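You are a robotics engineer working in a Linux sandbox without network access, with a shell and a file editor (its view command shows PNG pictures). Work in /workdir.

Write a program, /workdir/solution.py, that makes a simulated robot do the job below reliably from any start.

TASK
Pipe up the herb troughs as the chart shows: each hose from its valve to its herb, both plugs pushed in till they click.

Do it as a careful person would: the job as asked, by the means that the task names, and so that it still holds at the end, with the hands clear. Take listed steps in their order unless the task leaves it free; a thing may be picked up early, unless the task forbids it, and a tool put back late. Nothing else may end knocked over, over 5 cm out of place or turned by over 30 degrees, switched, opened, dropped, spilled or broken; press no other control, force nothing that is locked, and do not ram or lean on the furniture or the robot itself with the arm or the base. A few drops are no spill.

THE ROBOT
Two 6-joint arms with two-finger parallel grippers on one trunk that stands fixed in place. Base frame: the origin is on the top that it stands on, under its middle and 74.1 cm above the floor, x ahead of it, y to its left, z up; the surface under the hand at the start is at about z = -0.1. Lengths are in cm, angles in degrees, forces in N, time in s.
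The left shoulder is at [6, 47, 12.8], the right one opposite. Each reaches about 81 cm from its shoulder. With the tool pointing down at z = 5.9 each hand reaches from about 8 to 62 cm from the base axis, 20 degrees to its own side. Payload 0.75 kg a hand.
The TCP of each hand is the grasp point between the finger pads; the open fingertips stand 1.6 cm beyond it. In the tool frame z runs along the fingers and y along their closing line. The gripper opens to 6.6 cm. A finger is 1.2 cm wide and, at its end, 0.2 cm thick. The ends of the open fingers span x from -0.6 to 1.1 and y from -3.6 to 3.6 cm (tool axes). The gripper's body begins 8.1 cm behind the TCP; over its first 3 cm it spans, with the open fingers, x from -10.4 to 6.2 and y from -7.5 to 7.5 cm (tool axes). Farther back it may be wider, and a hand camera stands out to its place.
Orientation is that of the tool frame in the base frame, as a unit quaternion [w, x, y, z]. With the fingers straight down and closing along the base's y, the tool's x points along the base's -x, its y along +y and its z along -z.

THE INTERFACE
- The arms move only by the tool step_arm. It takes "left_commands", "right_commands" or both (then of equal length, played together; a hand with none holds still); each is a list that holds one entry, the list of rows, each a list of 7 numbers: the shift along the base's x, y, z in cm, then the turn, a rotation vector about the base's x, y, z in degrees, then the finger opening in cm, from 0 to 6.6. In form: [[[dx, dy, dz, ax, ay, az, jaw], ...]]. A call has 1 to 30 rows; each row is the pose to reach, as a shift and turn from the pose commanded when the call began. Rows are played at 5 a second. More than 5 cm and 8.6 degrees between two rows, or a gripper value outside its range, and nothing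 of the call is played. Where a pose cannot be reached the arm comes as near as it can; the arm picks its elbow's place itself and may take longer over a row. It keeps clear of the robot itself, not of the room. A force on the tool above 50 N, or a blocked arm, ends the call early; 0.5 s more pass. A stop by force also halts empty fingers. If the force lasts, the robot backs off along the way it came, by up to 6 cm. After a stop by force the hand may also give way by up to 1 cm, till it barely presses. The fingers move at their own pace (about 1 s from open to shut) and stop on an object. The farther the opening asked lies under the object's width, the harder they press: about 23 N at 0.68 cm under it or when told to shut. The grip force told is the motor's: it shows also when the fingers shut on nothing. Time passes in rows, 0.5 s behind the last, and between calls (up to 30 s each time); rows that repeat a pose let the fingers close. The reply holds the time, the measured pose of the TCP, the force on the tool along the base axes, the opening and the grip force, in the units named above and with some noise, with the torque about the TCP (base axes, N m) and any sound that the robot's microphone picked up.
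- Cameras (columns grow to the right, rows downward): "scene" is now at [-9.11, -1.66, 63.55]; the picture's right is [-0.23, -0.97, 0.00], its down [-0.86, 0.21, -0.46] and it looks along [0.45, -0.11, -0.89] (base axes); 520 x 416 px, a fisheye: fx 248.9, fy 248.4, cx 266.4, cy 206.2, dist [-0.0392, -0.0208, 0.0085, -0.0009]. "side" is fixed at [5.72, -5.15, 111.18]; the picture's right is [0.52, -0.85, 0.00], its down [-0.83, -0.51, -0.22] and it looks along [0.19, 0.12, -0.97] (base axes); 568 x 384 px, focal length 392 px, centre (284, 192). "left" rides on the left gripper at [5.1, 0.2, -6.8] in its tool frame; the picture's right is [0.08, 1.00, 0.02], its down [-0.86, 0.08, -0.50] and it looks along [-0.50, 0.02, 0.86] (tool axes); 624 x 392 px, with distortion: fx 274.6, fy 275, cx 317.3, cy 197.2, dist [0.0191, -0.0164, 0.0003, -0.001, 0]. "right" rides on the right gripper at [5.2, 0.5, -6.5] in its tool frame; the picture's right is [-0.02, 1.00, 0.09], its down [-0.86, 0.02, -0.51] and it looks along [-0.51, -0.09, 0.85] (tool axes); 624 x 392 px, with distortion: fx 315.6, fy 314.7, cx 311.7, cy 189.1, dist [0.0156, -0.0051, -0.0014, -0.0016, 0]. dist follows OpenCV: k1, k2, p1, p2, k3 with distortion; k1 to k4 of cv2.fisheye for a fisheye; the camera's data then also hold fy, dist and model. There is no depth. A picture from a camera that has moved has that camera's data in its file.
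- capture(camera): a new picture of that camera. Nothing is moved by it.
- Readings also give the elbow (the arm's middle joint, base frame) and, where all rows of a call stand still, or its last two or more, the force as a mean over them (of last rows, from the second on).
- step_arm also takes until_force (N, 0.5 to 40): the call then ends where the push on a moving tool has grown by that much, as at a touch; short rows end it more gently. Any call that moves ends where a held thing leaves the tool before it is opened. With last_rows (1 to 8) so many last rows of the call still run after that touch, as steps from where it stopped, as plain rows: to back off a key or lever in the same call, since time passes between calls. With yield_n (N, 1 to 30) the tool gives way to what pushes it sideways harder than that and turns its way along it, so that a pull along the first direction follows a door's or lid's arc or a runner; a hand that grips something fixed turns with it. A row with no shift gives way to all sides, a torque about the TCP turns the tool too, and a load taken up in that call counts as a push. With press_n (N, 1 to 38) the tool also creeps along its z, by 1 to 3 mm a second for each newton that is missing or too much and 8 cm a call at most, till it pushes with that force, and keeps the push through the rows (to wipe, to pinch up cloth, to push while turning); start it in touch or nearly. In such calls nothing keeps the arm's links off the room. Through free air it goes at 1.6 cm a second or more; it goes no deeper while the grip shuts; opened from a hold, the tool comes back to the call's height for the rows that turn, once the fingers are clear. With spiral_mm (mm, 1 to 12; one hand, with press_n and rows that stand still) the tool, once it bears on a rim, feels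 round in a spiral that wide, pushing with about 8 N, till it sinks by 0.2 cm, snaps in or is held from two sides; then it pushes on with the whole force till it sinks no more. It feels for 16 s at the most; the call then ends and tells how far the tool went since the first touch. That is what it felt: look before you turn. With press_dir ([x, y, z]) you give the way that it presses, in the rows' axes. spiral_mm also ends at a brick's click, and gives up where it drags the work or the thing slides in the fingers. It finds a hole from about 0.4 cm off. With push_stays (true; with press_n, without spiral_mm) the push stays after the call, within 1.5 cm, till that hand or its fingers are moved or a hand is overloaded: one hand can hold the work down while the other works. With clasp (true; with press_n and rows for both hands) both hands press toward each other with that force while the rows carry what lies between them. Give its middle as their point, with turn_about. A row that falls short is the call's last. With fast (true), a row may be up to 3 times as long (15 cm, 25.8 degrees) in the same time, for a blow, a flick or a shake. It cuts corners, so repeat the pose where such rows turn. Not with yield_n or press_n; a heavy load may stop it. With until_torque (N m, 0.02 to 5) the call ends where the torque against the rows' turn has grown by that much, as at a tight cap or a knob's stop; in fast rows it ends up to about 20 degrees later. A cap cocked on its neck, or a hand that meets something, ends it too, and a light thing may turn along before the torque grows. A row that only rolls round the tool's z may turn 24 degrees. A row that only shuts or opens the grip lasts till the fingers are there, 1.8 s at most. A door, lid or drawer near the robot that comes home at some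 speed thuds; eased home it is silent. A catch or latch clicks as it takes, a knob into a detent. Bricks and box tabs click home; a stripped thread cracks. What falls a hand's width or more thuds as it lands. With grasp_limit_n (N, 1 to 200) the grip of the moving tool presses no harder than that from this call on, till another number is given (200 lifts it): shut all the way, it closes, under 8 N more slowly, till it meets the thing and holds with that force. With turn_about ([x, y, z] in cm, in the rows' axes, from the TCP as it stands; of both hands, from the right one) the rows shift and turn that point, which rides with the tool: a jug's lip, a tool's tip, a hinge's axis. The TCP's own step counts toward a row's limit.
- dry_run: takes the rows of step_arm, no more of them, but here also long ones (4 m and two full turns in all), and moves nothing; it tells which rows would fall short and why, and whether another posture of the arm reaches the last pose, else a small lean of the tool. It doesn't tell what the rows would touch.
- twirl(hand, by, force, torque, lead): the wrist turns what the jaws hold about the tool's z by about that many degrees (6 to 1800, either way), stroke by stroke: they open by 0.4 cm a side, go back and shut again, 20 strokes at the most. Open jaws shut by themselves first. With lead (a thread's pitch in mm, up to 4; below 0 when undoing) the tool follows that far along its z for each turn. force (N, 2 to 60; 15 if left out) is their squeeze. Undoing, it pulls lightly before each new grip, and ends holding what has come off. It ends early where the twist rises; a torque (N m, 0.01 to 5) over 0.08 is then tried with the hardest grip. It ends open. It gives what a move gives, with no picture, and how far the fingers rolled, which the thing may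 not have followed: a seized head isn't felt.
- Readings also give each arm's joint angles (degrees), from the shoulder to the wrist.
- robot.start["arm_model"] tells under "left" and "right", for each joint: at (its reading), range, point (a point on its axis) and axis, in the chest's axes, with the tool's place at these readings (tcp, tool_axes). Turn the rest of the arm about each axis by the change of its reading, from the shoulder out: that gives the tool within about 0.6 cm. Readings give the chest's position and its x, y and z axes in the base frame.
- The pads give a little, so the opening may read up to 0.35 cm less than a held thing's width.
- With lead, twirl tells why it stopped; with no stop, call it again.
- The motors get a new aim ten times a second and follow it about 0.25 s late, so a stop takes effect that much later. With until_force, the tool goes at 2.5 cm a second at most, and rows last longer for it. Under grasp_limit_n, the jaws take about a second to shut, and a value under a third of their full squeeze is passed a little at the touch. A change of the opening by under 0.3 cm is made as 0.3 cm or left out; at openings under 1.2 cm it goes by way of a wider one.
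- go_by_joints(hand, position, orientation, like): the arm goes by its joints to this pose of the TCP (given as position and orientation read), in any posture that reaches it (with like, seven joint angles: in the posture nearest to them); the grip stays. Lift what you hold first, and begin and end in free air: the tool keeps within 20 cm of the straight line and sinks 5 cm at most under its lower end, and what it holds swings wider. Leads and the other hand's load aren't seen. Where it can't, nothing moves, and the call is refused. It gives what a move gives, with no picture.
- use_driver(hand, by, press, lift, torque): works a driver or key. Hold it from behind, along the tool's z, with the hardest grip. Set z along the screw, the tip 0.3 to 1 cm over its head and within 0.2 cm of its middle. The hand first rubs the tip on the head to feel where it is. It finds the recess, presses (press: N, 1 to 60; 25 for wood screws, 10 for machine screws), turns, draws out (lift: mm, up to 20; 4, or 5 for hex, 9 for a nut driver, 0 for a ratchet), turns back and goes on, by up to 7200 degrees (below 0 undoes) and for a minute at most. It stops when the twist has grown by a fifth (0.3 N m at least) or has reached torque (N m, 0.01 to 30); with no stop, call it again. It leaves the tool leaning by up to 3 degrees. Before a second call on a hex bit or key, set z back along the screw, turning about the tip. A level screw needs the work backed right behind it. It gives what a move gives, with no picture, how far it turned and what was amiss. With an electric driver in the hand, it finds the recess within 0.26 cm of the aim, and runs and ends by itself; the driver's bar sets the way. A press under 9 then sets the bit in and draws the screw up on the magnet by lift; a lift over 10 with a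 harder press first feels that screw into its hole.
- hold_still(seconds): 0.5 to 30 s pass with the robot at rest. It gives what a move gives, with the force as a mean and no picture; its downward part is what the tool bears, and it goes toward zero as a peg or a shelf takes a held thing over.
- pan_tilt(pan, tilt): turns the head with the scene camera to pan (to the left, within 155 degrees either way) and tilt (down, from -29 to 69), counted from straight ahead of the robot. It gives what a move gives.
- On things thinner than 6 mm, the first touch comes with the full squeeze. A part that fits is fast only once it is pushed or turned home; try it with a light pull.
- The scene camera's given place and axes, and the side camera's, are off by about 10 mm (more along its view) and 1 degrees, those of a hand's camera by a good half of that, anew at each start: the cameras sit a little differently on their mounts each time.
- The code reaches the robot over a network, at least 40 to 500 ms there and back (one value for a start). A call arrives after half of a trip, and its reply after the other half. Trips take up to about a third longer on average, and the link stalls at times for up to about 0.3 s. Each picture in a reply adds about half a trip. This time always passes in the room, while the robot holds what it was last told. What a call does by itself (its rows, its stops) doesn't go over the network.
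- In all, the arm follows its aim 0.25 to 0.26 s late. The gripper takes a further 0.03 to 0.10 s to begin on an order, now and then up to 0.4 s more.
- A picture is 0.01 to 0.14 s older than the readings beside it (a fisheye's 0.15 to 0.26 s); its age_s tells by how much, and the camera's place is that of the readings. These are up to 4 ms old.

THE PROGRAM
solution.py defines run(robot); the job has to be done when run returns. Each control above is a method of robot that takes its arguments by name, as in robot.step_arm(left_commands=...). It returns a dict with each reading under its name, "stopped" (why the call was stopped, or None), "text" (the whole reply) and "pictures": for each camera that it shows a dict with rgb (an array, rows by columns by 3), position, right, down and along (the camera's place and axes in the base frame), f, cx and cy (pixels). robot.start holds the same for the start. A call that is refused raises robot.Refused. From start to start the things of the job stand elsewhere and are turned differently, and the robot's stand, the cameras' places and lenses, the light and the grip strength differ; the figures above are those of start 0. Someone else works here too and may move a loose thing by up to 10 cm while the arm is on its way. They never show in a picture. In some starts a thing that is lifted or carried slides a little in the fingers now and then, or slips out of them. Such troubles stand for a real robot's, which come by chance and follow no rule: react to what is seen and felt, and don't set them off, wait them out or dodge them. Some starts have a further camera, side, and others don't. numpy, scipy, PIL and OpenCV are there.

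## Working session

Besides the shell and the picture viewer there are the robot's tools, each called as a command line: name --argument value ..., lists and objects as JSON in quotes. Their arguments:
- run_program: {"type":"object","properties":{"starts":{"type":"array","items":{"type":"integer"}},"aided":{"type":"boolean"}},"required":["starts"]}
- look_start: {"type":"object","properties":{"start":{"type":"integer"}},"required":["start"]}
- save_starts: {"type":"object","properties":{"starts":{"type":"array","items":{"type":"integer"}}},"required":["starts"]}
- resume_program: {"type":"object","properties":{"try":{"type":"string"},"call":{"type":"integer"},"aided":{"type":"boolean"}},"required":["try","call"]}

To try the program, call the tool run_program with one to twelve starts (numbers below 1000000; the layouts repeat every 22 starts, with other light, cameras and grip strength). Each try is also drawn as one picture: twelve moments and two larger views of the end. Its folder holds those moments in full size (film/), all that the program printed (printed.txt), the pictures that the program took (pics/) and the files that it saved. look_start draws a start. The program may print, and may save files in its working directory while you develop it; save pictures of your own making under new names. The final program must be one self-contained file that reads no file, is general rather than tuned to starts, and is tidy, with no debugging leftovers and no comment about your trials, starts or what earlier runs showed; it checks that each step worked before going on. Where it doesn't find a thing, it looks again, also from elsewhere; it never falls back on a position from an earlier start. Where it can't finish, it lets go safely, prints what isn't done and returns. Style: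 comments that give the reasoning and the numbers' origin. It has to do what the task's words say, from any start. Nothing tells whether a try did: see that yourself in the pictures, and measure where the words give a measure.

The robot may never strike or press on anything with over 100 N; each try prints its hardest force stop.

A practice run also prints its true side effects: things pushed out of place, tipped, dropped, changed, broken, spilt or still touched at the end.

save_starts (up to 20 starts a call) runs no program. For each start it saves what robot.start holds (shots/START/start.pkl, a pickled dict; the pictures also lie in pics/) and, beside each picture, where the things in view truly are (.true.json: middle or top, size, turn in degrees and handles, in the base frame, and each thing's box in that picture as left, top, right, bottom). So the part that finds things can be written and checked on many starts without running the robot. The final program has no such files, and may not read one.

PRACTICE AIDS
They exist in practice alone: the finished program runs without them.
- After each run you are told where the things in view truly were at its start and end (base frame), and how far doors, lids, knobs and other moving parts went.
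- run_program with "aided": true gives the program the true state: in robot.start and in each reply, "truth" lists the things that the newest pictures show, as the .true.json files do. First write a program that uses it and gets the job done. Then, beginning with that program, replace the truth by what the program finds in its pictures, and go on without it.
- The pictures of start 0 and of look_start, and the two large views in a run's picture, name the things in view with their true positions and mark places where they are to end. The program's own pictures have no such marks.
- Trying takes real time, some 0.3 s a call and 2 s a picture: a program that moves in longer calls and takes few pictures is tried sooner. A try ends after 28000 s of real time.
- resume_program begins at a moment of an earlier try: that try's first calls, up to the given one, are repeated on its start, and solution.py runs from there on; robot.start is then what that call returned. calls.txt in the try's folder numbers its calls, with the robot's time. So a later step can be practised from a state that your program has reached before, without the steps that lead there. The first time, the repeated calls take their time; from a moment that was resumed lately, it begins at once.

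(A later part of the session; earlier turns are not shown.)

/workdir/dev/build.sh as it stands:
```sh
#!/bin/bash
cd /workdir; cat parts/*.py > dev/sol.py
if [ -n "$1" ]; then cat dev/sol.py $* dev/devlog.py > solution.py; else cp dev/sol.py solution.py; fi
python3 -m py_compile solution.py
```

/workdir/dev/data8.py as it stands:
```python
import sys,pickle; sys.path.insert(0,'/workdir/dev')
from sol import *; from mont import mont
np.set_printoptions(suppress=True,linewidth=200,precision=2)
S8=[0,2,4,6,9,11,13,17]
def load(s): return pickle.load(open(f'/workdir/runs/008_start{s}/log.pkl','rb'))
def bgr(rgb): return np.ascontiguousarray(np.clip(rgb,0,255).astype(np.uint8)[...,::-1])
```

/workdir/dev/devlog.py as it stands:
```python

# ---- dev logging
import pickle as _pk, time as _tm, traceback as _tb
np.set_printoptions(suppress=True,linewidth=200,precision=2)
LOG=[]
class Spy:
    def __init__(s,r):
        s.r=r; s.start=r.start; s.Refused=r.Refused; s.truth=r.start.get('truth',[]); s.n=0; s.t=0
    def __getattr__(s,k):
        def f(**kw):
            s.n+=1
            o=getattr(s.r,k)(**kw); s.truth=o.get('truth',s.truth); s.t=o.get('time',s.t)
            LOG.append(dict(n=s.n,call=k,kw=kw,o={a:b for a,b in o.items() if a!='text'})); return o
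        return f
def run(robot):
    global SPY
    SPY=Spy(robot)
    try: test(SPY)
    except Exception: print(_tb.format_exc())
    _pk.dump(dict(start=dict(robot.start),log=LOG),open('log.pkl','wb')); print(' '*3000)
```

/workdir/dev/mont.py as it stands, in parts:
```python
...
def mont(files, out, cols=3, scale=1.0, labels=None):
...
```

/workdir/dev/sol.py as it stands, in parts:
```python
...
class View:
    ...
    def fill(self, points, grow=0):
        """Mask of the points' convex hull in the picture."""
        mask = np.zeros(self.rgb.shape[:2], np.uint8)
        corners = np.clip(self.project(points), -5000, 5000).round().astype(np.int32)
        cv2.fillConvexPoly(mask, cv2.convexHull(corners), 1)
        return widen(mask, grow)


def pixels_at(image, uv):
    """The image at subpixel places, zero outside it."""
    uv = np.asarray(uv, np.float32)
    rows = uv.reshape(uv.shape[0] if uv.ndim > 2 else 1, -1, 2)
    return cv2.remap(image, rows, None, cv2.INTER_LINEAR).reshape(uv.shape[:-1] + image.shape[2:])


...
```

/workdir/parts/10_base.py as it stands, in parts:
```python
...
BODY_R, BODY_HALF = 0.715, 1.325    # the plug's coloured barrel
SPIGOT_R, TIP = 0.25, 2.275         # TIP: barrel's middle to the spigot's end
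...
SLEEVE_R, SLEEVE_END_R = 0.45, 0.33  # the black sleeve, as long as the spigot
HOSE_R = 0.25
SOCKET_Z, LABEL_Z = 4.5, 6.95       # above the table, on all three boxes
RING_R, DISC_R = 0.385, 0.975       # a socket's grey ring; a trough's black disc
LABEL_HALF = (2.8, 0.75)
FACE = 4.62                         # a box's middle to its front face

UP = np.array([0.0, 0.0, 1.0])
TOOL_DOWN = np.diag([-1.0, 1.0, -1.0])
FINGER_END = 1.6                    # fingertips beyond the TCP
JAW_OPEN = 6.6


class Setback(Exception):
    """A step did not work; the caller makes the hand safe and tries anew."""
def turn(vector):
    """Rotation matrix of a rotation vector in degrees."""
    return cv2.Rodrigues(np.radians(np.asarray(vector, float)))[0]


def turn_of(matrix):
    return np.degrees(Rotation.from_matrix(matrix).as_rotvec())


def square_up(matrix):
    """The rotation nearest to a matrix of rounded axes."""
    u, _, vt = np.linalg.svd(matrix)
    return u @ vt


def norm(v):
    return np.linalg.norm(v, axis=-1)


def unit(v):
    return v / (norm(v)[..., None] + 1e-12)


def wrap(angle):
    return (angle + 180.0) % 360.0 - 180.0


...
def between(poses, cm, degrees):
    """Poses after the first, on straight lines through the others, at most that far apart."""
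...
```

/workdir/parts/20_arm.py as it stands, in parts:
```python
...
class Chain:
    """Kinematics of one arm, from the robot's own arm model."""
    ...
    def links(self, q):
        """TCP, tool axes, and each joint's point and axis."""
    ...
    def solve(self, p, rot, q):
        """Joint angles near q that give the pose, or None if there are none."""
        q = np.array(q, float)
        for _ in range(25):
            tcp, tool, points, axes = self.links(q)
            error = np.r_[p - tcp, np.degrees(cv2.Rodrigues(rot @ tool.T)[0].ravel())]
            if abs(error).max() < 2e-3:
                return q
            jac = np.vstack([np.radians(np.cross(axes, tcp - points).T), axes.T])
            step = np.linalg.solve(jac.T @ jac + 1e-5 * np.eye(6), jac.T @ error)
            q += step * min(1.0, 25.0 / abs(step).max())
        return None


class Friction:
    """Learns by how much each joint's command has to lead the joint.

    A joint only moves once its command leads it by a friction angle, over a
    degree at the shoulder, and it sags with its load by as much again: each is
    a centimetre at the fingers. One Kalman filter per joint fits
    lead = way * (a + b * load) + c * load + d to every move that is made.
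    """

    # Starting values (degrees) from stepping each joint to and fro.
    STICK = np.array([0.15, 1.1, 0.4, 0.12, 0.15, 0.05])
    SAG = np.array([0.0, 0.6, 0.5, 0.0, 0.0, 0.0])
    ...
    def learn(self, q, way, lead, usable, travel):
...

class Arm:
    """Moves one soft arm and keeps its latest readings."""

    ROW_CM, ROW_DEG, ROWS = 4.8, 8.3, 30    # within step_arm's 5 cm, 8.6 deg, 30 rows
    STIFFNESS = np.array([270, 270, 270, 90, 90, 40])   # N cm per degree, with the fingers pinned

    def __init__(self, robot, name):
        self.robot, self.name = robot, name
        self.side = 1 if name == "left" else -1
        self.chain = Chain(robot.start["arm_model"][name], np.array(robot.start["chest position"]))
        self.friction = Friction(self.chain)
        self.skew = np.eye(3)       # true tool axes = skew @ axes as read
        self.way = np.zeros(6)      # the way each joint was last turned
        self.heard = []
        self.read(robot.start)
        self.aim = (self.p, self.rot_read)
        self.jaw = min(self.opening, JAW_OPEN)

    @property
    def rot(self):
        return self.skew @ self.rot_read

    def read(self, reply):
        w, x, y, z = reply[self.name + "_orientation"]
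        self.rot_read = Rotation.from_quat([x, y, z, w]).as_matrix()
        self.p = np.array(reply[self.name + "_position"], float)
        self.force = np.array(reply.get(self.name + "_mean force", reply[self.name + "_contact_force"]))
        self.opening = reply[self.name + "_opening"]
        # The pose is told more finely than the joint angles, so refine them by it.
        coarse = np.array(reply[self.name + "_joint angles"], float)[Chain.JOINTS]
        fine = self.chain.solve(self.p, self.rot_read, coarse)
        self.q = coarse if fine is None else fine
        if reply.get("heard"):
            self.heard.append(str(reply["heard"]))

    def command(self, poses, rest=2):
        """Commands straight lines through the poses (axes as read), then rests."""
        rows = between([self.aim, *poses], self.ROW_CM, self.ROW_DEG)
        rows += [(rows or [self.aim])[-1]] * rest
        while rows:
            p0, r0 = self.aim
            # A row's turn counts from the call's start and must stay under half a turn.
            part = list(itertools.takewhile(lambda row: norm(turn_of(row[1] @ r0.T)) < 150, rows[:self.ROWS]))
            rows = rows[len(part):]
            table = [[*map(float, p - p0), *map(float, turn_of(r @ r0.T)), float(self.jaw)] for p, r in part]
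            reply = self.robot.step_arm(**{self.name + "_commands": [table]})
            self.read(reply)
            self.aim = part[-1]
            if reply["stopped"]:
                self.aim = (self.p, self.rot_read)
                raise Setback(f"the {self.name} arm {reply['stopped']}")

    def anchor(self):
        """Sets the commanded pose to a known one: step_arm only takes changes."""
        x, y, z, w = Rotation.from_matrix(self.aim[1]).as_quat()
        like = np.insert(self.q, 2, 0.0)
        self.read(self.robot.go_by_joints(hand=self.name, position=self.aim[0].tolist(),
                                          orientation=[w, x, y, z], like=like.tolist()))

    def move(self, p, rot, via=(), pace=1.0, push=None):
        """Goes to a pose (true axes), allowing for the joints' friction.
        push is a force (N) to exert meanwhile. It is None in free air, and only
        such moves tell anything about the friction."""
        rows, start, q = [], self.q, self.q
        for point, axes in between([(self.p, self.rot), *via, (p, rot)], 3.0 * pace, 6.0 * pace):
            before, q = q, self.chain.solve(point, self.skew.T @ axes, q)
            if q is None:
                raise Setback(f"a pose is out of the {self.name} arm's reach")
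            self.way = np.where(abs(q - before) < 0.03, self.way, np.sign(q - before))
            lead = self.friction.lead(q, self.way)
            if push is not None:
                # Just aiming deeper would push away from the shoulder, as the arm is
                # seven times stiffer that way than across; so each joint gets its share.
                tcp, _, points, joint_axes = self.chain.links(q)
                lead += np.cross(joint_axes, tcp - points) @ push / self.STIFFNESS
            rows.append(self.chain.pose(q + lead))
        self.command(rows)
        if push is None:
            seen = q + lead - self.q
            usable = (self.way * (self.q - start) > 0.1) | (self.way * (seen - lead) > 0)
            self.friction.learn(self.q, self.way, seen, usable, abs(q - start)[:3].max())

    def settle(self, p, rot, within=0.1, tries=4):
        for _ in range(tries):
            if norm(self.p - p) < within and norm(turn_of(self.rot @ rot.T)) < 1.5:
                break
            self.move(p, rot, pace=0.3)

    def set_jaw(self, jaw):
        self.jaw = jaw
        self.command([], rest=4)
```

View /workdir/view/a.png

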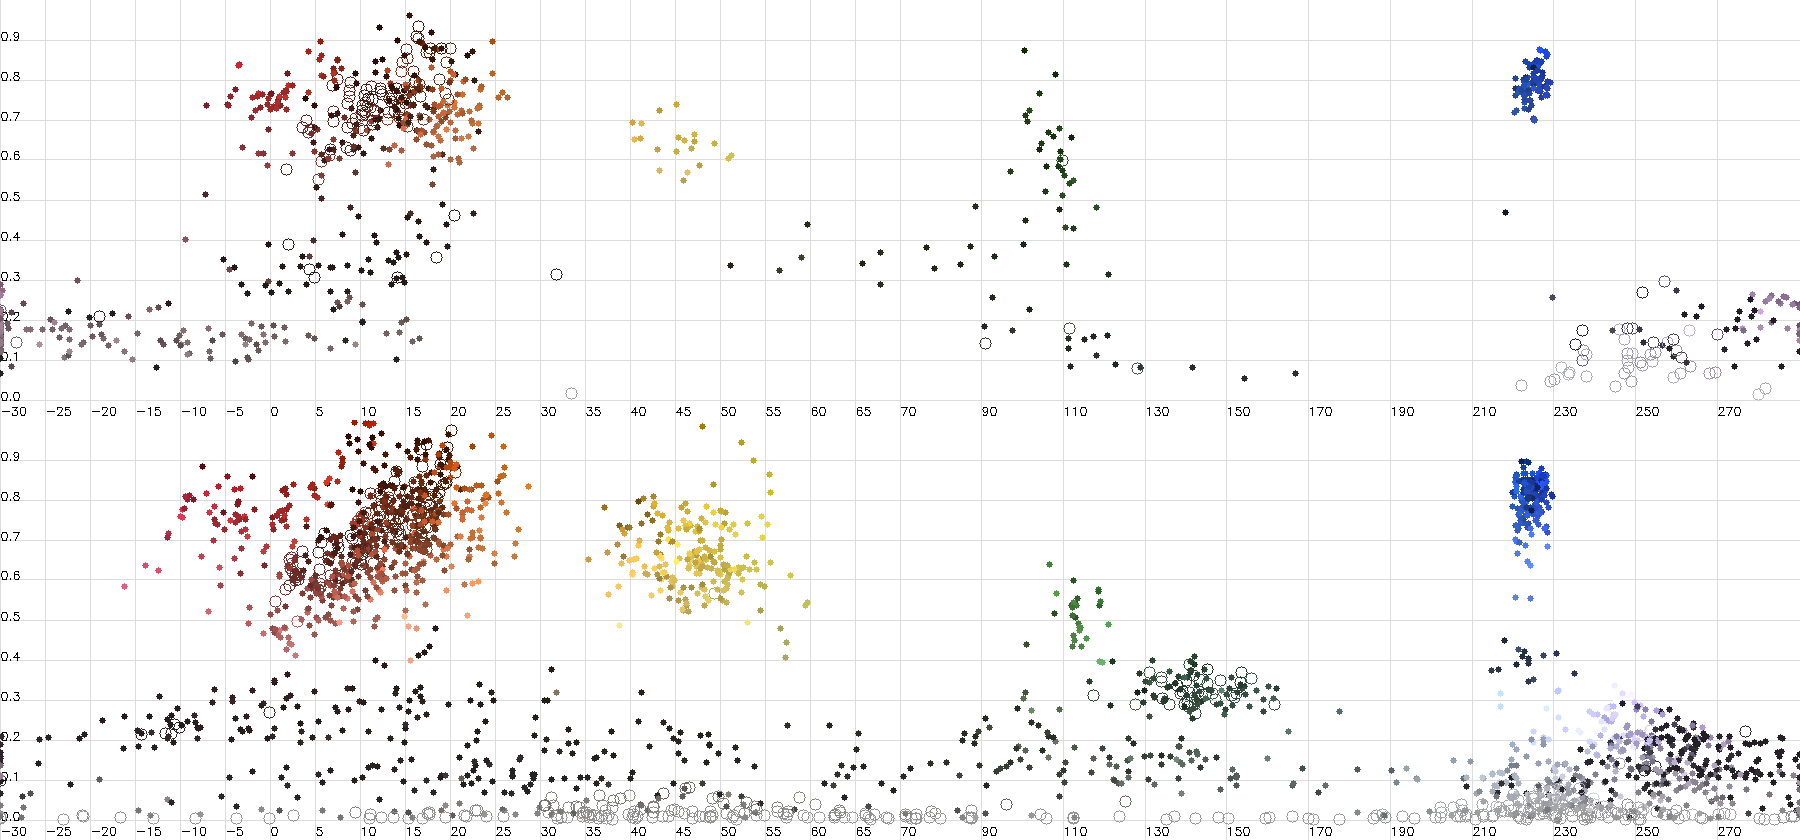

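```bash
cd /workdir && mkdir -p old && cp -r parts old/parts_ctx2 && python3 - <<'E'
s=open('parts/20_arm.py').read()
a=s.index('class Arm:')
s=s[:a]+'''class Arm:
    """Moves one soft arm and keeps its latest readings.

    The fingers are up to 1.5 cm and 6 degrees from where the motors say. That is
    modelled as an error in each joint: a fixed part, and a part that wanders
    with the posture. Both are learnt from what the hand's camera sees.
    """

    ROW_CM, ROW_DEG, ROWS = 4.8, 8.3, 30    # within step_arm's 5 cm, 8.6 deg, 30 rows
    STIFFNESS = np.array([270, 270, 270, 90, 90, 40])   # N cm per degree, with the fingers pinned
    WANDER = np.array([0.2, 0.3, 0.3, 0.6, 0.6, 0.6])   # degrees: a few mm each at the fingers

    def __init__(self, robot, name, belief):
        self.robot, self.name, self.belief = robot, name, belief
        self.side = 1 if name == "left" else -1
        self.chain = Chain(robot.start["arm_model"][name], np.array(robot.start["chest position"]))
        self.friction = Friction(self.chain)
        self.offsets = belief.add(0, [1.0, 0.7, 0.7, 3.0, 3.0, 3.0])
        self.wander = belief.add(0, self.WANDER)
        self.mount = belief.add(0, 0.6 * CAMERA_ERROR)
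        self.way = np.zeros(6)      # the way each joint was last turned
        self.heard = []
        self.q_read = np.array(robot.start[name + "_joint angles"], float)[Chain.JOINTS]
        self.read(robot.start)
        p, rot = self.aim = self.chain.pose(self.q_read)
        place, axes = camera_pose(robot.start["pictures"][name])
        self.camera = ((place - p) @ rot, rot.T @ axes)     # in the tool's frame
        self.jaw = min(self.opening, JAW_OPEN)

    @property
    def q(self):
        return self.q_read + self.belief.x[self.offsets] + self.belief.x[self.wander]

    def pose(self):
        return self.chain.pose(self.q)

    def read(self, reply):
        w, x, y, z = reply[self.name + "_orientation"]
        self.note_pose(np.array(reply[self.name + "_position"]), Rotation.from_quat([x, y, z, w]).as_matrix(),
                       np.array(reply[self.name + "_joint angles"], float)[Chain.JOINTS])
        self.opening = reply[self.name + "_opening"]
        if reply.get("heard"):
            self.heard.append(str(reply["heard"]))

    def note_pose(self, p, rot, near):
        # The pose is told more finely than the joint angles, so refine them by it.
        q = self.chain.solve(p, rot, near)
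        q = near if q is None else q
        self.belief.fade(self.wander, np.exp(-(0.1 + abs(q - self.q_read).max()) / 60), self.WANDER)
        self.q_read = q

    def look(self):
        picture = self.robot.capture(camera=self.name)["pictures"][self.name]
        # The arm may have crept since its last reply; the camera's place tells.
        place, axes = camera_pose(picture)
        rot = axes @ self.camera[1].T
        self.note_pose(place - rot @ self.camera[0], rot, self.q_read)
        view = View(picture, self.belief, self.mount, self)
        Fingers(self).hide(view)
        return view

    def command(self, poses, rest=2):
        """Commands straight lines through the poses (as the motors count), then rests."""
        rows = between([self.aim, *poses], self.ROW_CM, self.ROW_DEG)
        rows += [(rows or [self.aim])[-1]] * rest
        while rows:
            p0, r0 = self.aim
            # A row's turn counts from the call's start and must stay under half a turn.
            part = list(itertools.takewhile(lambda row: norm(turn_of(row[1] @ r0.T)) < 150, rows[:self.ROWS]))
            rows = rows[len(part):]
            table = [[*map(float, p - p0), *map(float, turn_of(r @ r0.T)), float(self.jaw)] for p, r in part]
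            reply = self.robot.step_arm(**{self.name + "_commands": [table]})
            self.read(reply)
            self.aim = part[-1]
            if reply["stopped"]:
                self.aim = self.chain.pose(self.q_read)
                raise Setback(f"the {self.name} arm {reply['stopped']}")

    def anchor(self):
        """Sets the commanded pose to a known one: step_arm only takes changes."""
        x, y, z, w = Rotation.from_matrix(self.aim[1]).as_quat()
        like = np.insert(self.q_read, 2, 0.0)
        self.read(self.robot.go_by_joints(hand=self.name, position=self.aim[0].tolist(),
                                          orientation=[w, x, y, z], like=like.tolist()))

    def move(self, p, rot, via=(), pace=1.0, push=None):
        """Goes to a pose, allowing for the joints' errors and friction.
        push is a force (N) to exert meanwhile. It is None in free air, and only
        such moves tell anything about the friction."""
        start = self.q_read
        track = self.chain.follow(self.q, between([self.pose(), *via, (p, rot)], 3.0 * pace, 6.0 * pace))
        if track is None:
            raise Setback(f"a pose is out of the {self.name} arm's reach")
        track = track - (self.q - start)
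        rows = []
        for before, q in zip([start, *track], track):
            self.way = np.where(abs(q - before) < 0.03, self.way, np.sign(q - before))
            lead = self.friction.lead(q, self.way)
            if push is not None:
                # Just aiming deeper would push away from the shoulder, as the arm is
                # seven times stiffer that way than across; so each joint gets its share.
                tcp, _, points, joint_axes = self.chain.links(q)
                lead += np.cross(joint_axes, tcp - points) @ push / self.STIFFNESS
            rows.append(self.chain.pose(q + lead))
        self.command(rows)
        if push is None:
            seen = q + lead - self.q_read
            usable = (self.way * (self.q_read - start) > 0.1) | (self.way * (seen - lead) > 0)
            self.friction.learn(self.q_read, self.way, seen, usable, abs(q - start)[:3].max())

    def settle(self, p, rot, within=0.1, tries=4):
        for _ in range(tries):
            at, axes = self.pose()
            if norm(at - p) < within and norm(turn_of(axes @ rot.T)) < 1.5:
                break
            self.move(p, rot, pace=0.3)

    def set_jaw(self, jaw):
        self.jaw = jaw
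        self.command([], rest=4)


'''
s=s.replace('''        return None


class Friction''','''        return None

    def follow(self, q, poses):
        """Joint angles for a run of poses that starts near q, or None."""
        track = []
        for p, rot in poses:
            q = self.solve(p, rot, q)
            if q is None:
                return None
            track.append(q)
        return np.array(track)


class Friction''')
open('parts/20_arm.py','w').write(s)
s=open('parts/10_base.py').read()
s=s.replace("JAW_OPEN = 6.6\n","JAW_OPEN = 6.6\nCAMERA_ERROR = np.array([0.8, 0.8, 1.3, 1.0, 1.0, 1.0])    # cm and degrees, as the robot's data say\n")
open('parts/10_base.py','w').write(s)
E
cat > parts/30_view.py <<'E'
# ---------------------------------------------------------------------------
# Pictures, and learning from the outlines in them
# ---------------------------------------------------------------------------
class Belief:
    """One Kalman filter for all that is uncertain: the errors of the joints and
    cameras, the table's height, the parts' size and where the things are."""

    def __init__(self):
        self.x, self.cov = np.zeros(0), np.zeros((0, 0))
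        self.room = self.add([-0.3, 1.0], [0.7, 0.025])

    @property
    def table(self):
        return self.x[self.room[0]]

    @property
    def size(self):
        return self.x[self.room[1]]

    def add(self, values, sigma):
        index = len(self.x) + np.arange(len(sigma))
        self.x, self.cov = np.pad(self.x, (0, len(index))), np.pad(self.cov, (0, len(index)))
        self.reset(index, values, sigma)
        return index

    def reset(self, index, values, sigma):
        self.x[index] = values
        self.cov[index] = self.cov[:, index] = 0
        self.loosen(index, sigma)

    def loosen(self, index, sigma):
        self.cov[index, index] += np.square(sigma)

    def fade(self, index, keep, sigma):
        self.x[index] *= keep
        self.cov[index] *= keep
        self.cov[:, index] *= keep
        self.loosen(index, sigma * np.sqrt(1 - keep ** 2))


def camera_pose(picture):
    axes = np.array([picture["right"], picture["down"], picture["along"]], float).T
    return np.array(picture["position"], float), square_up(axes)


class View:
    """A picture with its camera, which rides on an arm if one is given."""

    def __init__(self, picture, belief, mount, arm=None):
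        self.belief, self.mount, self.arm = belief, mount, arm
        self.index = np.r_[mount, arm.offsets, arm.wander] if arm else mount
        self.given = arm.camera if arm else camera_pose(picture)
        self.f = np.array([picture["f"], picture.get("fy", picture["f"])], float)
        self.centre = np.array([picture["cx"], picture["cy"]], float)
        self.dist = np.array(picture.get("dist", np.zeros(5)), float)
        self.fisheye = picture.get("model") == "fisheye"
        self.place()
        # Dividing by the table's colour takes out exposure and colour cast. The
        # table is what most of the pale pixels show that look steeply down.
        raw = np.asarray(picture["rgb"], np.float32)
        uv = np.mgrid[4:raw.shape[1]:8, 4:raw.shape[0]:8].reshape(2, -1).T
        rgb, rays = raw[uv[:, 1], uv[:, 0]], self.rays(uv)
        pale = (rgb.min(axis=1) > 0.4 * rgb.max(axis=1)) & (rgb.max(axis=1) > 50) & (rgb[:, 0] > 0.75 * rgb[:, 1])
        table = pale & (rays[:, 2] < -0.65) & ((rays[:, 0] > 0.2) | bool(arm))
        self.rgb = raw / (np.median(rgb[table], axis=0) if table.sum() > 30 else np.float32(130))
        self.grey = self.rgb.mean(axis=2)
        self.masks = colour_masks(blur(self.rgb, 0.5 if self.fisheye else 1.0))
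        self.hidden = np.zeros(self.grey.shape, bool)       # where the robot hides the room

    def place(self):
        """Puts the camera where the belief has it; rot's columns are right, down and along."""
        (p, rot), error = self.given, self.belief.x[self.mount]
        hand, axes = self.arm.pose() if self.arm else (np.zeros(3), np.eye(3))
        self.p, self.rot = hand + axes @ (p + rot @ error[:3]), axes @ rot @ turn(error[3:])

    def project(self, points):
        c = (np.asarray(points, float) - self.p) @ self.rot
        xy = c[..., :2] / np.maximum(c[..., 2:], 0.1)
        r2, k = (xy ** 2).sum(axis=-1, keepdims=True), self.dist
        if self.fisheye:
            r = np.sqrt(r2) + 1e-9
            t = np.arctan(r)
            xy = xy * t * (1 + k[0] * t ** 2 + k[1] * t ** 4 + k[2] * t ** 6 + k[3] * t ** 8) / r
        else:
            r2 = np.minimum(r2, 3.0)    # beyond the picture the polynomial would fold back
            shear = np.clip(xy, -2, 2) @ k[[3, 2]]
            xy = xy * (1 + k[0] * r2 + k[1] * r2 ** 2 + k[4] * r2 ** 3 + 2 * shear[..., None]) + r2 * k[[3, 2]]
        return xy * self.f + self.centre

    def rays(self, pixels):
        matrix = np.array([[self.f[0], 0, self.centre[0]], [0, self.f[1], self.centre[1]], [0, 0, 1]])
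        undistort = cv2.fisheye.undistortPoints if self.fisheye else cv2.undistortPoints
        xy = undistort(np.array(pixels, float).reshape(-1, 1, 2), matrix, self.dist).reshape(-1, 2)
        return unit(np.c_[xy, np.ones(len(xy))] @ self.rot.T)

    def on_level(self, pixels, z):
        rays = self.rays(pixels)
        return self.p + rays * ((z - self.p[2]) / np.minimum(rays[:, 2:], -1e-3))

    def sample(self, image, points):
        return pixels_at(image, self.project(points))

    def fill(self, points, grow=0):
        """Mask of the points' convex hull in the picture."""
        mask = np.zeros(self.grey.shape, np.uint8)
        corners = np.clip(self.project(points), -20000, 20000).round().astype(np.int32)
        cv2.fillConvexPoly(mask, cv2.convexHull(corners), 1)
        return widen(mask, grow)


def pixels_at(image, uv):
    """The image at subpixel places, zero outside it."""
    image, uv = np.asarray(image, np.float32), np.asarray(uv, np.float32)
    rows = uv.reshape(uv.shape[0] if uv.ndim > 2 else 1, -1, 2)
    return cv2.remap(image, rows, None, cv2.INTER_LINEAR).reshape(uv.shape[:-1] + image.shape[2:])


def widen(mask, by):
    disc = cv2.getStructuringElement(cv2.MORPH_ELLIPSE, (2 * by + 1, 2 * by + 1))
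    return cv2.dilate(mask.astype(np.uint8), disc) > 0


def blur(image, sigma):
    return cv2.GaussianBlur(np.asarray(image, np.float32), (0, 0), sigma)


def blobs(mask, least):
    """The pixels (column, row) of each patch of a mask, the largest first."""
    count, labels = cv2.connectedComponents(mask.astype(np.uint8))
    areas = np.bincount(labels.ravel())
    return [np.argwhere(labels == k)[:, ::-1] for k in np.argsort(-areas) if k and areas[k] >= least]


def colour_masks(rgb):
    """Sorts pixels by colour, the table being (1, 1, 1). The limits lie in the
    gaps between the parts' clusters of hue and saturation."""
    hue, saturation, value = np.moveaxis(cv2.cvtColor(rgb, cv2.COLOR_RGB2HSV), -1, 0)
    hue = (hue + 60) % 360 - 60
    strong = (saturation > 0.42) & (value > 0.16)
    warm = strong & (hue > -22) & (hue < 33)
    red = rgb[..., 1] < 0.36 * rgb[..., 0]
    return {"red": warm & (red | (hue < 6)),
            "orange": warm & ~red & (hue >= 6),
            "yellow": strong & (hue >= 33) & (hue < 65),
            "blue": strong & (hue > 205) & (hue < 240) & (saturation > 0.5),
            "white": (saturation < 0.42) & (rgb[..., 2] > 0.45) & (rgb[..., 2] > 0.9 * value),
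            "clay": warm,
            "green": (hue > 112) & (hue < 185) & (saturation > 0.18) & (value > 0.08) & (value < 1.0)}


# Weights of red, green and blue that bring a colour out and are blind to the
# table and its shadows. Being linear, they leave a blurred edge in its place.
TINTS = {"red": (1, -0.5, -0.5), "orange": (1, 0, -1), "yellow": (0.3, 0.7, -1), "blue": (-1, 0, 1),
         "white": (0, 0, 1), "clay": (1, -0.5, -0.5), "green": (-0.8, 1, -0.2)}
TINT, DARK = 0, 1       # the two feature images in which a thing's edges are sought


class Thing:
    """Something whose pose is learnt from its outlines in a picture. A subclass
    gives colour, index (its entries in the belief), frame() and edges()."""

    def world(self, points):
        origin, axes = self.frame()
        return origin + np.asarray(points, float) @ axes.T

    def outline(self, view, feature, corners, count, sign=1, behind=()):
        """Edge points round a convex part, as rows of place (3), outward normal in
        the picture (2) and feature. The feature falls outward if sign is 1.
        Points that other convex parts cover (behind) are left out."""
        corners = np.asarray(corners, float)
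        uv = view.project(self.world(corners)).astype(np.float32)
        ring = cv2.convexHull(uv, returnPoints=False).ravel()
        starts, sides = corners[ring], corners[np.roll(ring, -1)] - corners[ring]
        ends = np.cumsum(norm(sides))
        at = (np.arange(count) + 0.5) / count * ends[-1]
        k = np.searchsorted(ends, at)
        points = starts[k] + sides[k] - unit(sides[k]) * (ends[k] - at)[:, None]
        uv = view.project(self.world(points))
        normals = unit(view.project(self.world(points + 0.01 * unit(sides[k]))) - uv)[:, ::-1] * [sign, -sign]
        shown = np.ones(count, bool)
        for part in behind:
            shown &= pixels_at(view.fill(self.world(part), 1), uv) < 0.5
        return np.c_[points, normals, np.full(count, feature)][shown]

    def features(self, view):
        """The tint and darkness images, scaled so that a proper edge is a step of 1."""
        own = view.masks[self.colour] & view.fill(self.world(self.edges(view)[:, :3]), 8) & ~view.hidden
        if own.sum() < 20:
            return None
        tint = view.rgb @ np.float32(TINTS[self.colour])
        return np.array([tint / max(np.median(tint[own]), 0.02), -view.grey / np.median(view.grey[own])])


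class Fit:
    """Moves a thing and the camera, within what the belief allows, until the
    thing's outlines lie on the picture's edges. The unknowns z are counted in
    the belief's standard deviations."""

    def __init__(self, view, thing):
        self.view, self.thing, self.belief = view, thing, view.belief
        self.index = np.r_[view.index, thing.index].astype(int)
        self.prior = self.belief.x[self.index].copy()
        self.root = np.linalg.cholesky(self.belief.cov[np.ix_(self.index, self.index)])
        self.z = np.zeros(len(self.index))
        self.features = thing.features(view)
        self.clear = ~view.hidden | thing.in_front
        self.met = self.seen = 0.0
        if self.features is not None:
            self.search()
            self.refine()
            self.suppose(0 * self.z)

    def suppose(self, z):
        self.belief.x[self.index] = self.prior + self.root @ z
        self.view.place()

    def linearise(self):
        """The edge points, their pixels, and how these move with z."""
        def pixels(z):
            self.suppose(z)
            return self.view.project(self.thing.world(edges[:, :3]))

        self.suppose(self.z)
        edges = self.thing.edges(self.view)
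        moved = np.stack([pixels(self.z + 1e-3 * e) for e in np.eye(len(self.z))], axis=-1)
        uv = pixels(self.z)
        return edges, uv, (moved - uv[..., None]) / 1e-3

    def stacked(self, edges):
        """Where each edge's feature image begins, if these are laid below one another."""
        return np.outer(edges[:, 5], [0, self.clear.shape[0]])

    def search(self):
        """Random search that narrows round by round (cross-entropy method). It
        scores poses on edge maps that are smeared as wide as the poses scatter."""
        rng, slopes, ways, scatter = np.random.default_rng(0), None, None, 1.5 * np.eye(6)
        for _ in range(12):
            edges, uv, jac = self.linearise()
            inside = ((uv > 0) & (uv < self.clear.shape[::-1])).all(axis=1)
            if inside.sum() < 8:
                return
            edges, uv, jac = edges[inside], uv[inside], jac[inside]
            if ways is None:    # a rigid thing's picture can change in six ways only
                ways = np.linalg.svd(jac.reshape(-1, len(self.z)), full_matrices=False)[2][:6]
            trials = rng.multivariate_normal(np.zeros(6), scatter, 1000)
            shifts = np.moveaxis(jac @ ways.T @ trials.T, -1, 0)
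            spread = np.median(norm(shifts))
            if spread < 1.5:
                return
            if slopes is None:
                smooth = [blur(image, 1.0) for image in self.features]
                across, down = (np.vstack([np.gradient(image, axis=k) * self.clear for image in smooth]) for k in (1, 0))
                slopes = np.clip(np.dstack([across, down, -across, -down]) - 0.04, 0, 0.25)
            width = 1 + 2 * int(np.clip(0.35 * spread, 1, 12))
            smeared = width * cv2.blur(cv2.blur(slopes, (width, width)), (width, width))
            spots = np.clip(uv + shifts, 0, np.subtract(self.clear.shape[::-1], 1))
            facing = np.maximum(np.c_[-edges[:, 3:5], edges[:, 3:5]], 0)
            hits = (pixels_at(smeared, spots + self.stacked(edges)) * facing).sum(axis=-1)
            hits = np.minimum(hits, 0.7) * (spots == uv + shifts).all(axis=-1)
            score = hits.mean(axis=1) - 0.002 * norm(self.z + trials @ ways) ** 2
            best = trials[np.argsort(-score)[:40]]
            self.z += best[:20].mean(axis=0) @ ways
            scatter = 1.2 * np.cov(best.T)

    def refine(self):
        """Gauss-Newton steps towards the steepest fall across each edge point."""
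        for reach in (5, 3, 2):
            edges, uv, jac = self.linearise()
            normals = edges[:, 3:5]
            offsets = np.arange(-reach - 2, reach + 2.01, 0.5)
            track = uv[:, None] + offsets[:, None] * normals[:, None]
            visible = pixels_at(self.clear, track).min(axis=1) > 0.99
            # Three tracks side by side even out the grain.
            track += self.stacked(edges)[:, None]
            aside = (normals[:, ::-1] * [1, -1])[:, None]
            profile = np.mean([pixels_at(np.vstack(self.features), track + k * aside) for k in (-1, 0, 1)], axis=0)
            fall = -2 * ndimage.gaussian_filter1d(profile, 1.4, axis=1, order=1)
            k = 3 + (fall * np.exp(-0.5 * (offsets / reach) ** 2))[:, 3:-3].argmax(axis=1)
            low, peak, high = (fall[np.arange(len(k)), k + d] for d in (-1, 0, 1))
            gap = offsets[k] + 0.5 * np.clip(0.5 * (high - low) / np.maximum(2 * peak - low - high, 1e-6), -1, 1)
            # A sharp unit step falls by about 0.35 a pixel; grain by under 0.03.
            trust = np.clip((peak - 0.03) / 0.09, 0, 1) * visible
            # An edge is good to half a pixel, and the models to half a millimetre.
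            slack = np.hypot(0.5, 0.04 * self.view.f[0] / norm(self.thing.world(edges[:, :3]) - self.view.p))
            jac = np.einsum("ni,nij->nj", normals, jac)
            for _ in range(4):
                # Neighbouring points share their errors, so each counts a quarter.
                weight = 0.25 * trust / slack ** 2 / (1 + (2 * gap / (reach * slack)) ** 2)
                self.information = jac.T @ (jac * weight[:, None]) + np.eye(len(self.z))
                step = np.linalg.solve(self.information, jac.T @ (weight * gap) - self.z)
                self.z += step
                gap = gap - jac @ step
        self.seen = visible.sum()
        self.met = ((abs(gap) < 1.5 * slack) & (trust > 0.3)).sum() / max(self.seen, 1)
        self.dev = (edges, uv, gap, trust, visible, slack)

    def accept(self, met=0.5, seen=15):
        """Lets the belief learn from the fit, if that share of that many points was met."""
        if self.met < met or self.seen < seen:
            return False
        gain = np.linalg.solve(self.root, self.belief.cov[self.index]).T
        self.belief.x += gain @ self.z
        self.belief.cov -= gain @ (np.eye(len(self.z)) - np.linalg.inv(self.information)) @ gain.T
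        self.belief.cov = (self.belief.cov + self.belief.cov.T) / 2
        self.view.place()
        return True


E
cat > parts/40_things.py <<'E'
# ---------------------------------------------------------------------------
# The things
# ---------------------------------------------------------------------------
def cuboid(xs, ys, zs):
    return np.array(list(itertools.product(xs, ys, zs)), float)


def circle(x, radius, y=0.0, z=0.0):
    """Points round a circle that faces along x."""
    angles = np.linspace(0, 2 * np.pi, 32, endpoint=False)
    return np.c_[np.full(32, x), y + radius * np.cos(angles), z + radius * np.sin(angles)]


class Fingers(Thing):
    """An arm's own fingertips, which show how its camera sits on the hand."""

    index, in_front = [], True

    def __init__(self, arm):
        self.frame, self.gap = arm.pose, arm.opening / 2 + 0.05

    def wedge(self, side, length):
        """A finger's last cm: its end, 1 by 0.15 cm, and how it grows from there."""
        end = np.array([[-0.4, 0, 0], [0.6, 0, 0], [0.6, 0.15, 0], [-0.4, 0.15, 0]]) + [0, self.gap, FINGER_END]
        growth = np.array([[-0.17, 0, -1], [0.2, 0, -1], [0.2, 0.44, -1], [-0.17, 0.44, -1]])
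        return np.vstack([end, end + length * growth]) * [1, side, 1]

    def edges(self, view):
        edges = np.vstack([self.outline(view, DARK, self.wedge(side, 2.0), 60) for side in (1, -1)])
        return edges[edges[:, 2] > FINGER_END - 1.7]

    def features(self, view):
        return np.array([-view.grey, -view.grey])

    def hide(self, view):
        # Farther back the fingers bulge out of the wedge; there their blackness tells.
        for side in (1, -1):
            corners = self.world(self.wedge(side, 7.0))
            view.hidden |= view.fill(corners, 3) | view.fill(corners, 16) & widen(view.grey < 0.1, 2)


class Box(Thing):
    """The valve block or a trough. Its frame stands on the table under its
    middle, with x pointing the way that plugs go in."""

    in_front = False

    def __init__(self, belief, name, half_length, sockets):
        self.belief, self.name, self.half_length, self.sockets = belief, name, half_length, sockets
        self.is_trough = name != "valve block"
        self.colour = "clay" if self.is_trough else "green"
        self.pose = belief.add(0, np.ones(3))
        self.index = np.r_[self.pose, belief.room]
        if self.is_trough:      # walls, and a rim that stands out from them
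            wall = half_length - 0.25
            self.body = np.vstack([cuboid([-FACE, FACE], [-wall, wall], [0.15]),
                                   cuboid([-4.75, 4.75], [-half_length, half_length], [8.5, 9.15])])
        else:                   # the green part, which fills the front half of a grey foot
            self.body = cuboid([-FACE, 0], [-9.55, 9.55], [2.05, 7.9])

    def frame(self):
        x, y, yaw = self.belief.x[self.pose]
        return np.array([x, y, self.belief.table]), self.belief.size * turn([0, 0, yaw])

    def edges(self, view):
        edges = [self.outline(view, TINT, self.body, 70)]
        if view.arm is None:    # the scene camera shows no finer detail
            return edges[0]
        for y in self.sockets:
            edges.append(self.outline(view, DARK, circle(-FACE, HOLE_R, y, SOCKET_Z), 12))
            if self.is_trough:
                label = cuboid([-FACE], y + LABEL_HALF[0] * SIGNS, LABEL_Z + LABEL_HALF[1] * SIGNS)
                edges += [self.outline(view, TINT, circle(-FACE, DISC_R, y, SOCKET_Z), 16, -1),
                          self.outline(view, TINT, label, 20, -1)]
        return np.vstack(edges)


class Plug(Thing):
    """The plug that is being worked on, lying in the room or held by an arm.
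    Its frame is at the barrel's middle, with x towards the spigot."""

    BARREL = np.vstack([circle(-BODY_HALF, BODY_R), circle(BODY_HALF, BODY_R)])
    SPIGOT = np.vstack([circle(BODY_HALF, SPIGOT_R), circle(TIP - 0.1, SPIGOT_R)])
    SLEEVE = np.vstack([circle(-BODY_HALF, SLEEVE_R), circle(-TIP, SLEEVE_END_R)])
    HOSE = np.vstack([circle(-TIP, SLEEVE_END_R), circle(-TIP - 2, 2 * HOSE_R)])

    def __init__(self, belief):
        self.belief, self.colour, self.arm = belief, None, None
        self.pose = belief.add(0, np.ones(5))       # place, yaw and pitch
        self.index = np.r_[self.pose, belief.room]
        self.base = np.eye(3)

    @property
    def in_front(self):
        return self.arm is not None

    def frame(self):
        *place, yaw, pitch = self.belief.x[self.pose]
        origin, axes = self.arm.pose() if self.arm else (self.belief.table * UP, np.eye(3))
        return origin + axes @ place, self.belief.size * axes @ self.base @ turn([0, 0, yaw]) @ turn([0, -pitch, 0])

    def edges(self, view):
        sleeve = self.outline(view, DARK, self.SLEEVE, 20, behind=[self.HOSE])
        return np.vstack([self.outline(view, TINT, self.BARREL, 44, behind=[self.SLEEVE, self.HOSE]), sleeve,
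                          self.outline(view, DARK, self.SPIGOT, 10, behind=[self.BARREL])])


E
sed -i 's/^RING_R, DISC_R = .*/HOLE_R, DISC_R = 0.3, 0.975         # a socket'"'"'s hole; the black disc round it on a trough/' parts/10_base.py
sed -i 's/^UP = np.array(\[0.0, 0.0, 1.0\])/UP = np.array([0.0, 0.0, 1.0])\nSIGNS = np.array([-1.0, 1.0])/' parts/10_base.py
cat >> dev/data8.py <<'E'
class Fake:
    def __init__(s,start): s.start=start; s.o=None
    def capture(s,camera): return s.o
def mkboxes(B): return [Box(B,'short herb trough',8.65,[4.28,-4.28]),Box(B,'valve block',10.28,[7.62,3.81,0,-3.81,-7.62]),Box(B,'long herb trough',12.0,[7.59,0,-7.59])]
def draw(view,fits,k=1,hid=True):
    im=bgr(view.rgb*150)
    if hid: im[view.hidden,0]//=2; im[view.hidden,0]+=60
    im=cv2.resize(im,None,fx=k,fy=k,interpolation=cv2.INTER_CUBIC)
    for f in fits:
        if not hasattr(f,'dev'): continue
        for e,u,g,t,v,s in zip(*f.dev):
            if abs(u).max()<3000: cv2.circle(im,tuple((((u+.5)*k-.5)*16).round().astype(int).tolist()),16,(128,128,128) if not v else (0,255,0) if abs(g)<1.5*s and t>.3 else (255,0,255),-1,cv2.LINE_AA,4)
    return im
E
cat > dev/o_box.py <<'E'
import sys,time; sys.path.insert(0,'dev')
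from data8 import *
ims=[];lab=[];FITS=[]
for s in S8:
    D=load(s); tr=D['log'][-1]; rb=Fake(pickle.load(open(f'shots/{s}/start.pkl','rb'))); B=Belief()
    arms={n:Arm(rb,n,B) for n in('left','right')}; boxes=mkboxes(B); sm=B.add(0,CAMERA_ERROR); rng=np.random.default_rng(s)
    for b in boxes: t=tr['T'][b.name]; B.reset(b.pose,np.r_[t['centre'][:2],wrap(t['yaw']+90)]+rng.normal(0,[1,1,5]),[2,2,10])
    out=f'{s}:'
    for n,A in arms.items():
        rb.o=rb.start; v=A.look(); f=Fit(v,Fingers(A)); f.accept(); out+=f' F{f.met:.2f}'
    t0=time.time()
    for e in D['log'][:-1]:
        if e['kind']!='cap' or e['tag'] in('chart','plug'): continue
        if e['n']=='scene': v=View(e['o']['pictures']['scene'],B,sm); bs=boxes
        else:
            A=arms[e['n']]; A.read(e['last']); rb.o=e['o']; v=A.look(); bs=[b for b in boxes if b.name==e['tag']]
        fs=[]
        for b in bs:
            f=Fit(v,b); ok=f.accept(); fs.append(f); out+=f" {e['n'][0]}{b.name[0]}{f.met:.2f}/{norm(f.z):.1f}"
            if ok and v.arm: FITS.append((b.name,f.dev,norm(b.world(f.dev[0][:,:3])-v.p)/v.f[0]))
        if fs: ims.append(draw(v,fs)); lab.append(f'{s} '+' '.join(f'{f.met:.2f}' for f in fs))
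    print(out,f'{time.time()-t0:.1f}s')
    print('   size %.3f/%.3f z %.2f/%.2f'%(B.size,tr['T']['long herb trough']['size'][0]/24,B.table,tr['T']['valve block']['foot_top_z'][0]),*[B.x[b.pose]-np.r_[tr['T'][b.name]['centre'][:2],wrap(tr['T'][b.name]['yaw']+90)] for b in boxes])
pickle.dump(FITS,open('dev/fits.pkl','wb'))
a=int(sys.argv[1]); mont(ims[a:a+9],'view/a.png',3,1,lab[a:a+9])
E
dev/build.sh; python3 dev/o_box.py 0
```

```text
0: F0.44 F0.51 ss0.93/1.1 sv0.96/0.8 sl0.97/1.4 lv0.93/2.6 lv0.94/1.7 ls0.92/2.8 ls0.95/1.6 rv0.86/1.8 rv0.96/1.8 rl0.90/2.1 rl0.88/1.0 0.9s
   size 0.976/0.983 z 0.29/-0.10 [0.08 0.01 0.99] [0.37 0.43 0.89] [0.8  0.47 0.24]
2: F1.00 F1.00 ss0.96/1.5 sv1.00/1.6 sl0.91/0.3 lv0.85/1.6 lv0.95/1.5 ls0.90/3.4 ls0.92/1.6 rv0.94/1.7 rv0.89/1.7 rl0.83/2.9 rl0.87/1.9 0.9s
   size 1.027/1.017 z -0.51/-0.70 [0.89 0.1  0.21] [ 0.61 -0.07 -0.37] [ 0.67 -0.2  -0.26]
4: F0.39 F0.97 ss0.96/1.1 sv0.96/0.7 sl0.93/0.9 lv0.32/2.2 lv0.46/3.4 ls0.92/1.1 ls0.91/0.9 rv0.34/2.4 rv0.86/3.0 rl0.91/1.8 rl0.84/0.7 1.0s
   size 1.004/1.000 z -0.33/-0.60 [-0.   -0.87 -0.87] [-0.34 -0.79 -1.53] [-0.58 -0.75 -0.87]
6: F0.93 F0.93 ss0.90/2.1 sv1.00/0.9 sl0.93/0.5 lv0.29/2.7 lv0.32/3.7 ls0.86/1.4 ls0.89/1.0 rv0.00/0.0 rv0.00/0.0 rl0.00/0.0 rl0.00/0.0 0.7s
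   size 1.014/1.017 z -0.47/-0.70 [-0.54  0.57 -0.22] [-0.13  0.63  1.24] [0.26 1.06 1.27]
9: F0.96 F0.81 ss0.96/1.7 sv0.99/0.8 sl0.96/0.6 lv0.63/2.1 lv0.73/2.4 ls0.93/6.4 ls0.84/2.6 rv0.21/0.9 rv0.60/3.2 rl0.22/3.7 rl0.14/2.8 1.0s
   size 0.929/0.971 z 0.08/-0.80 [-1.34  0.53 -0.67] [-2.05  1.8  -0.66] [-1.97  3.12 -0.4 ]
11: F0.43 F0.99 ss0.94/2.2 sv0.99/0.5 sl0.97/1.0 lv0.25/2.7 lv0.68/2.2 ls0.27/2.2 ls0.35/2.8 rv0.28/2.4 rv0.22/4.0 rl0.84/1.5 rl0.93/1.3 1.2s
   size 1.009/1.025 z -0.61/-0.80 [-0.38 -1.6   0.63] [-0.48 -0.97  0.27] [-0.53 -0.5   0.64]
13: F0.94 F0.84 ss0.91/1.8 sv0.99/1.0 sl1.00/0.8 lv0.85/2.2 lv0.86/1.5 ls0.91/1.6 ls0.93/0.9 rv0.00/0.0 rv0.00/0.0 rl0.93/1.2 rl0.96/0.9 0.8s
   size 0.992/0.992 z -0.33/-0.70 [ 0.68 -0.11 -1.06] [ 0.34 -0.19 -0.67] [-0.07 -0.13 -0.43]
17: F1.00 F0.94 ss0.93/1.1 sv0.94/1.8 sl0.93/0.8 lv0.26/2.1 lv0.53/3.2 ls0.89/8.7 ls0.95/3.2 rv0.00/0.0 rv0.00/0.0 rl0.61/2.0 rl0.72/3.1 0.9s
   size 0.984/0.979 z -0.45/-0.20 [ 0.81 -0.82 -1.22] [ 0.65 -0.91 -1.62] [ 0.03 -0.77 -1.73]
```

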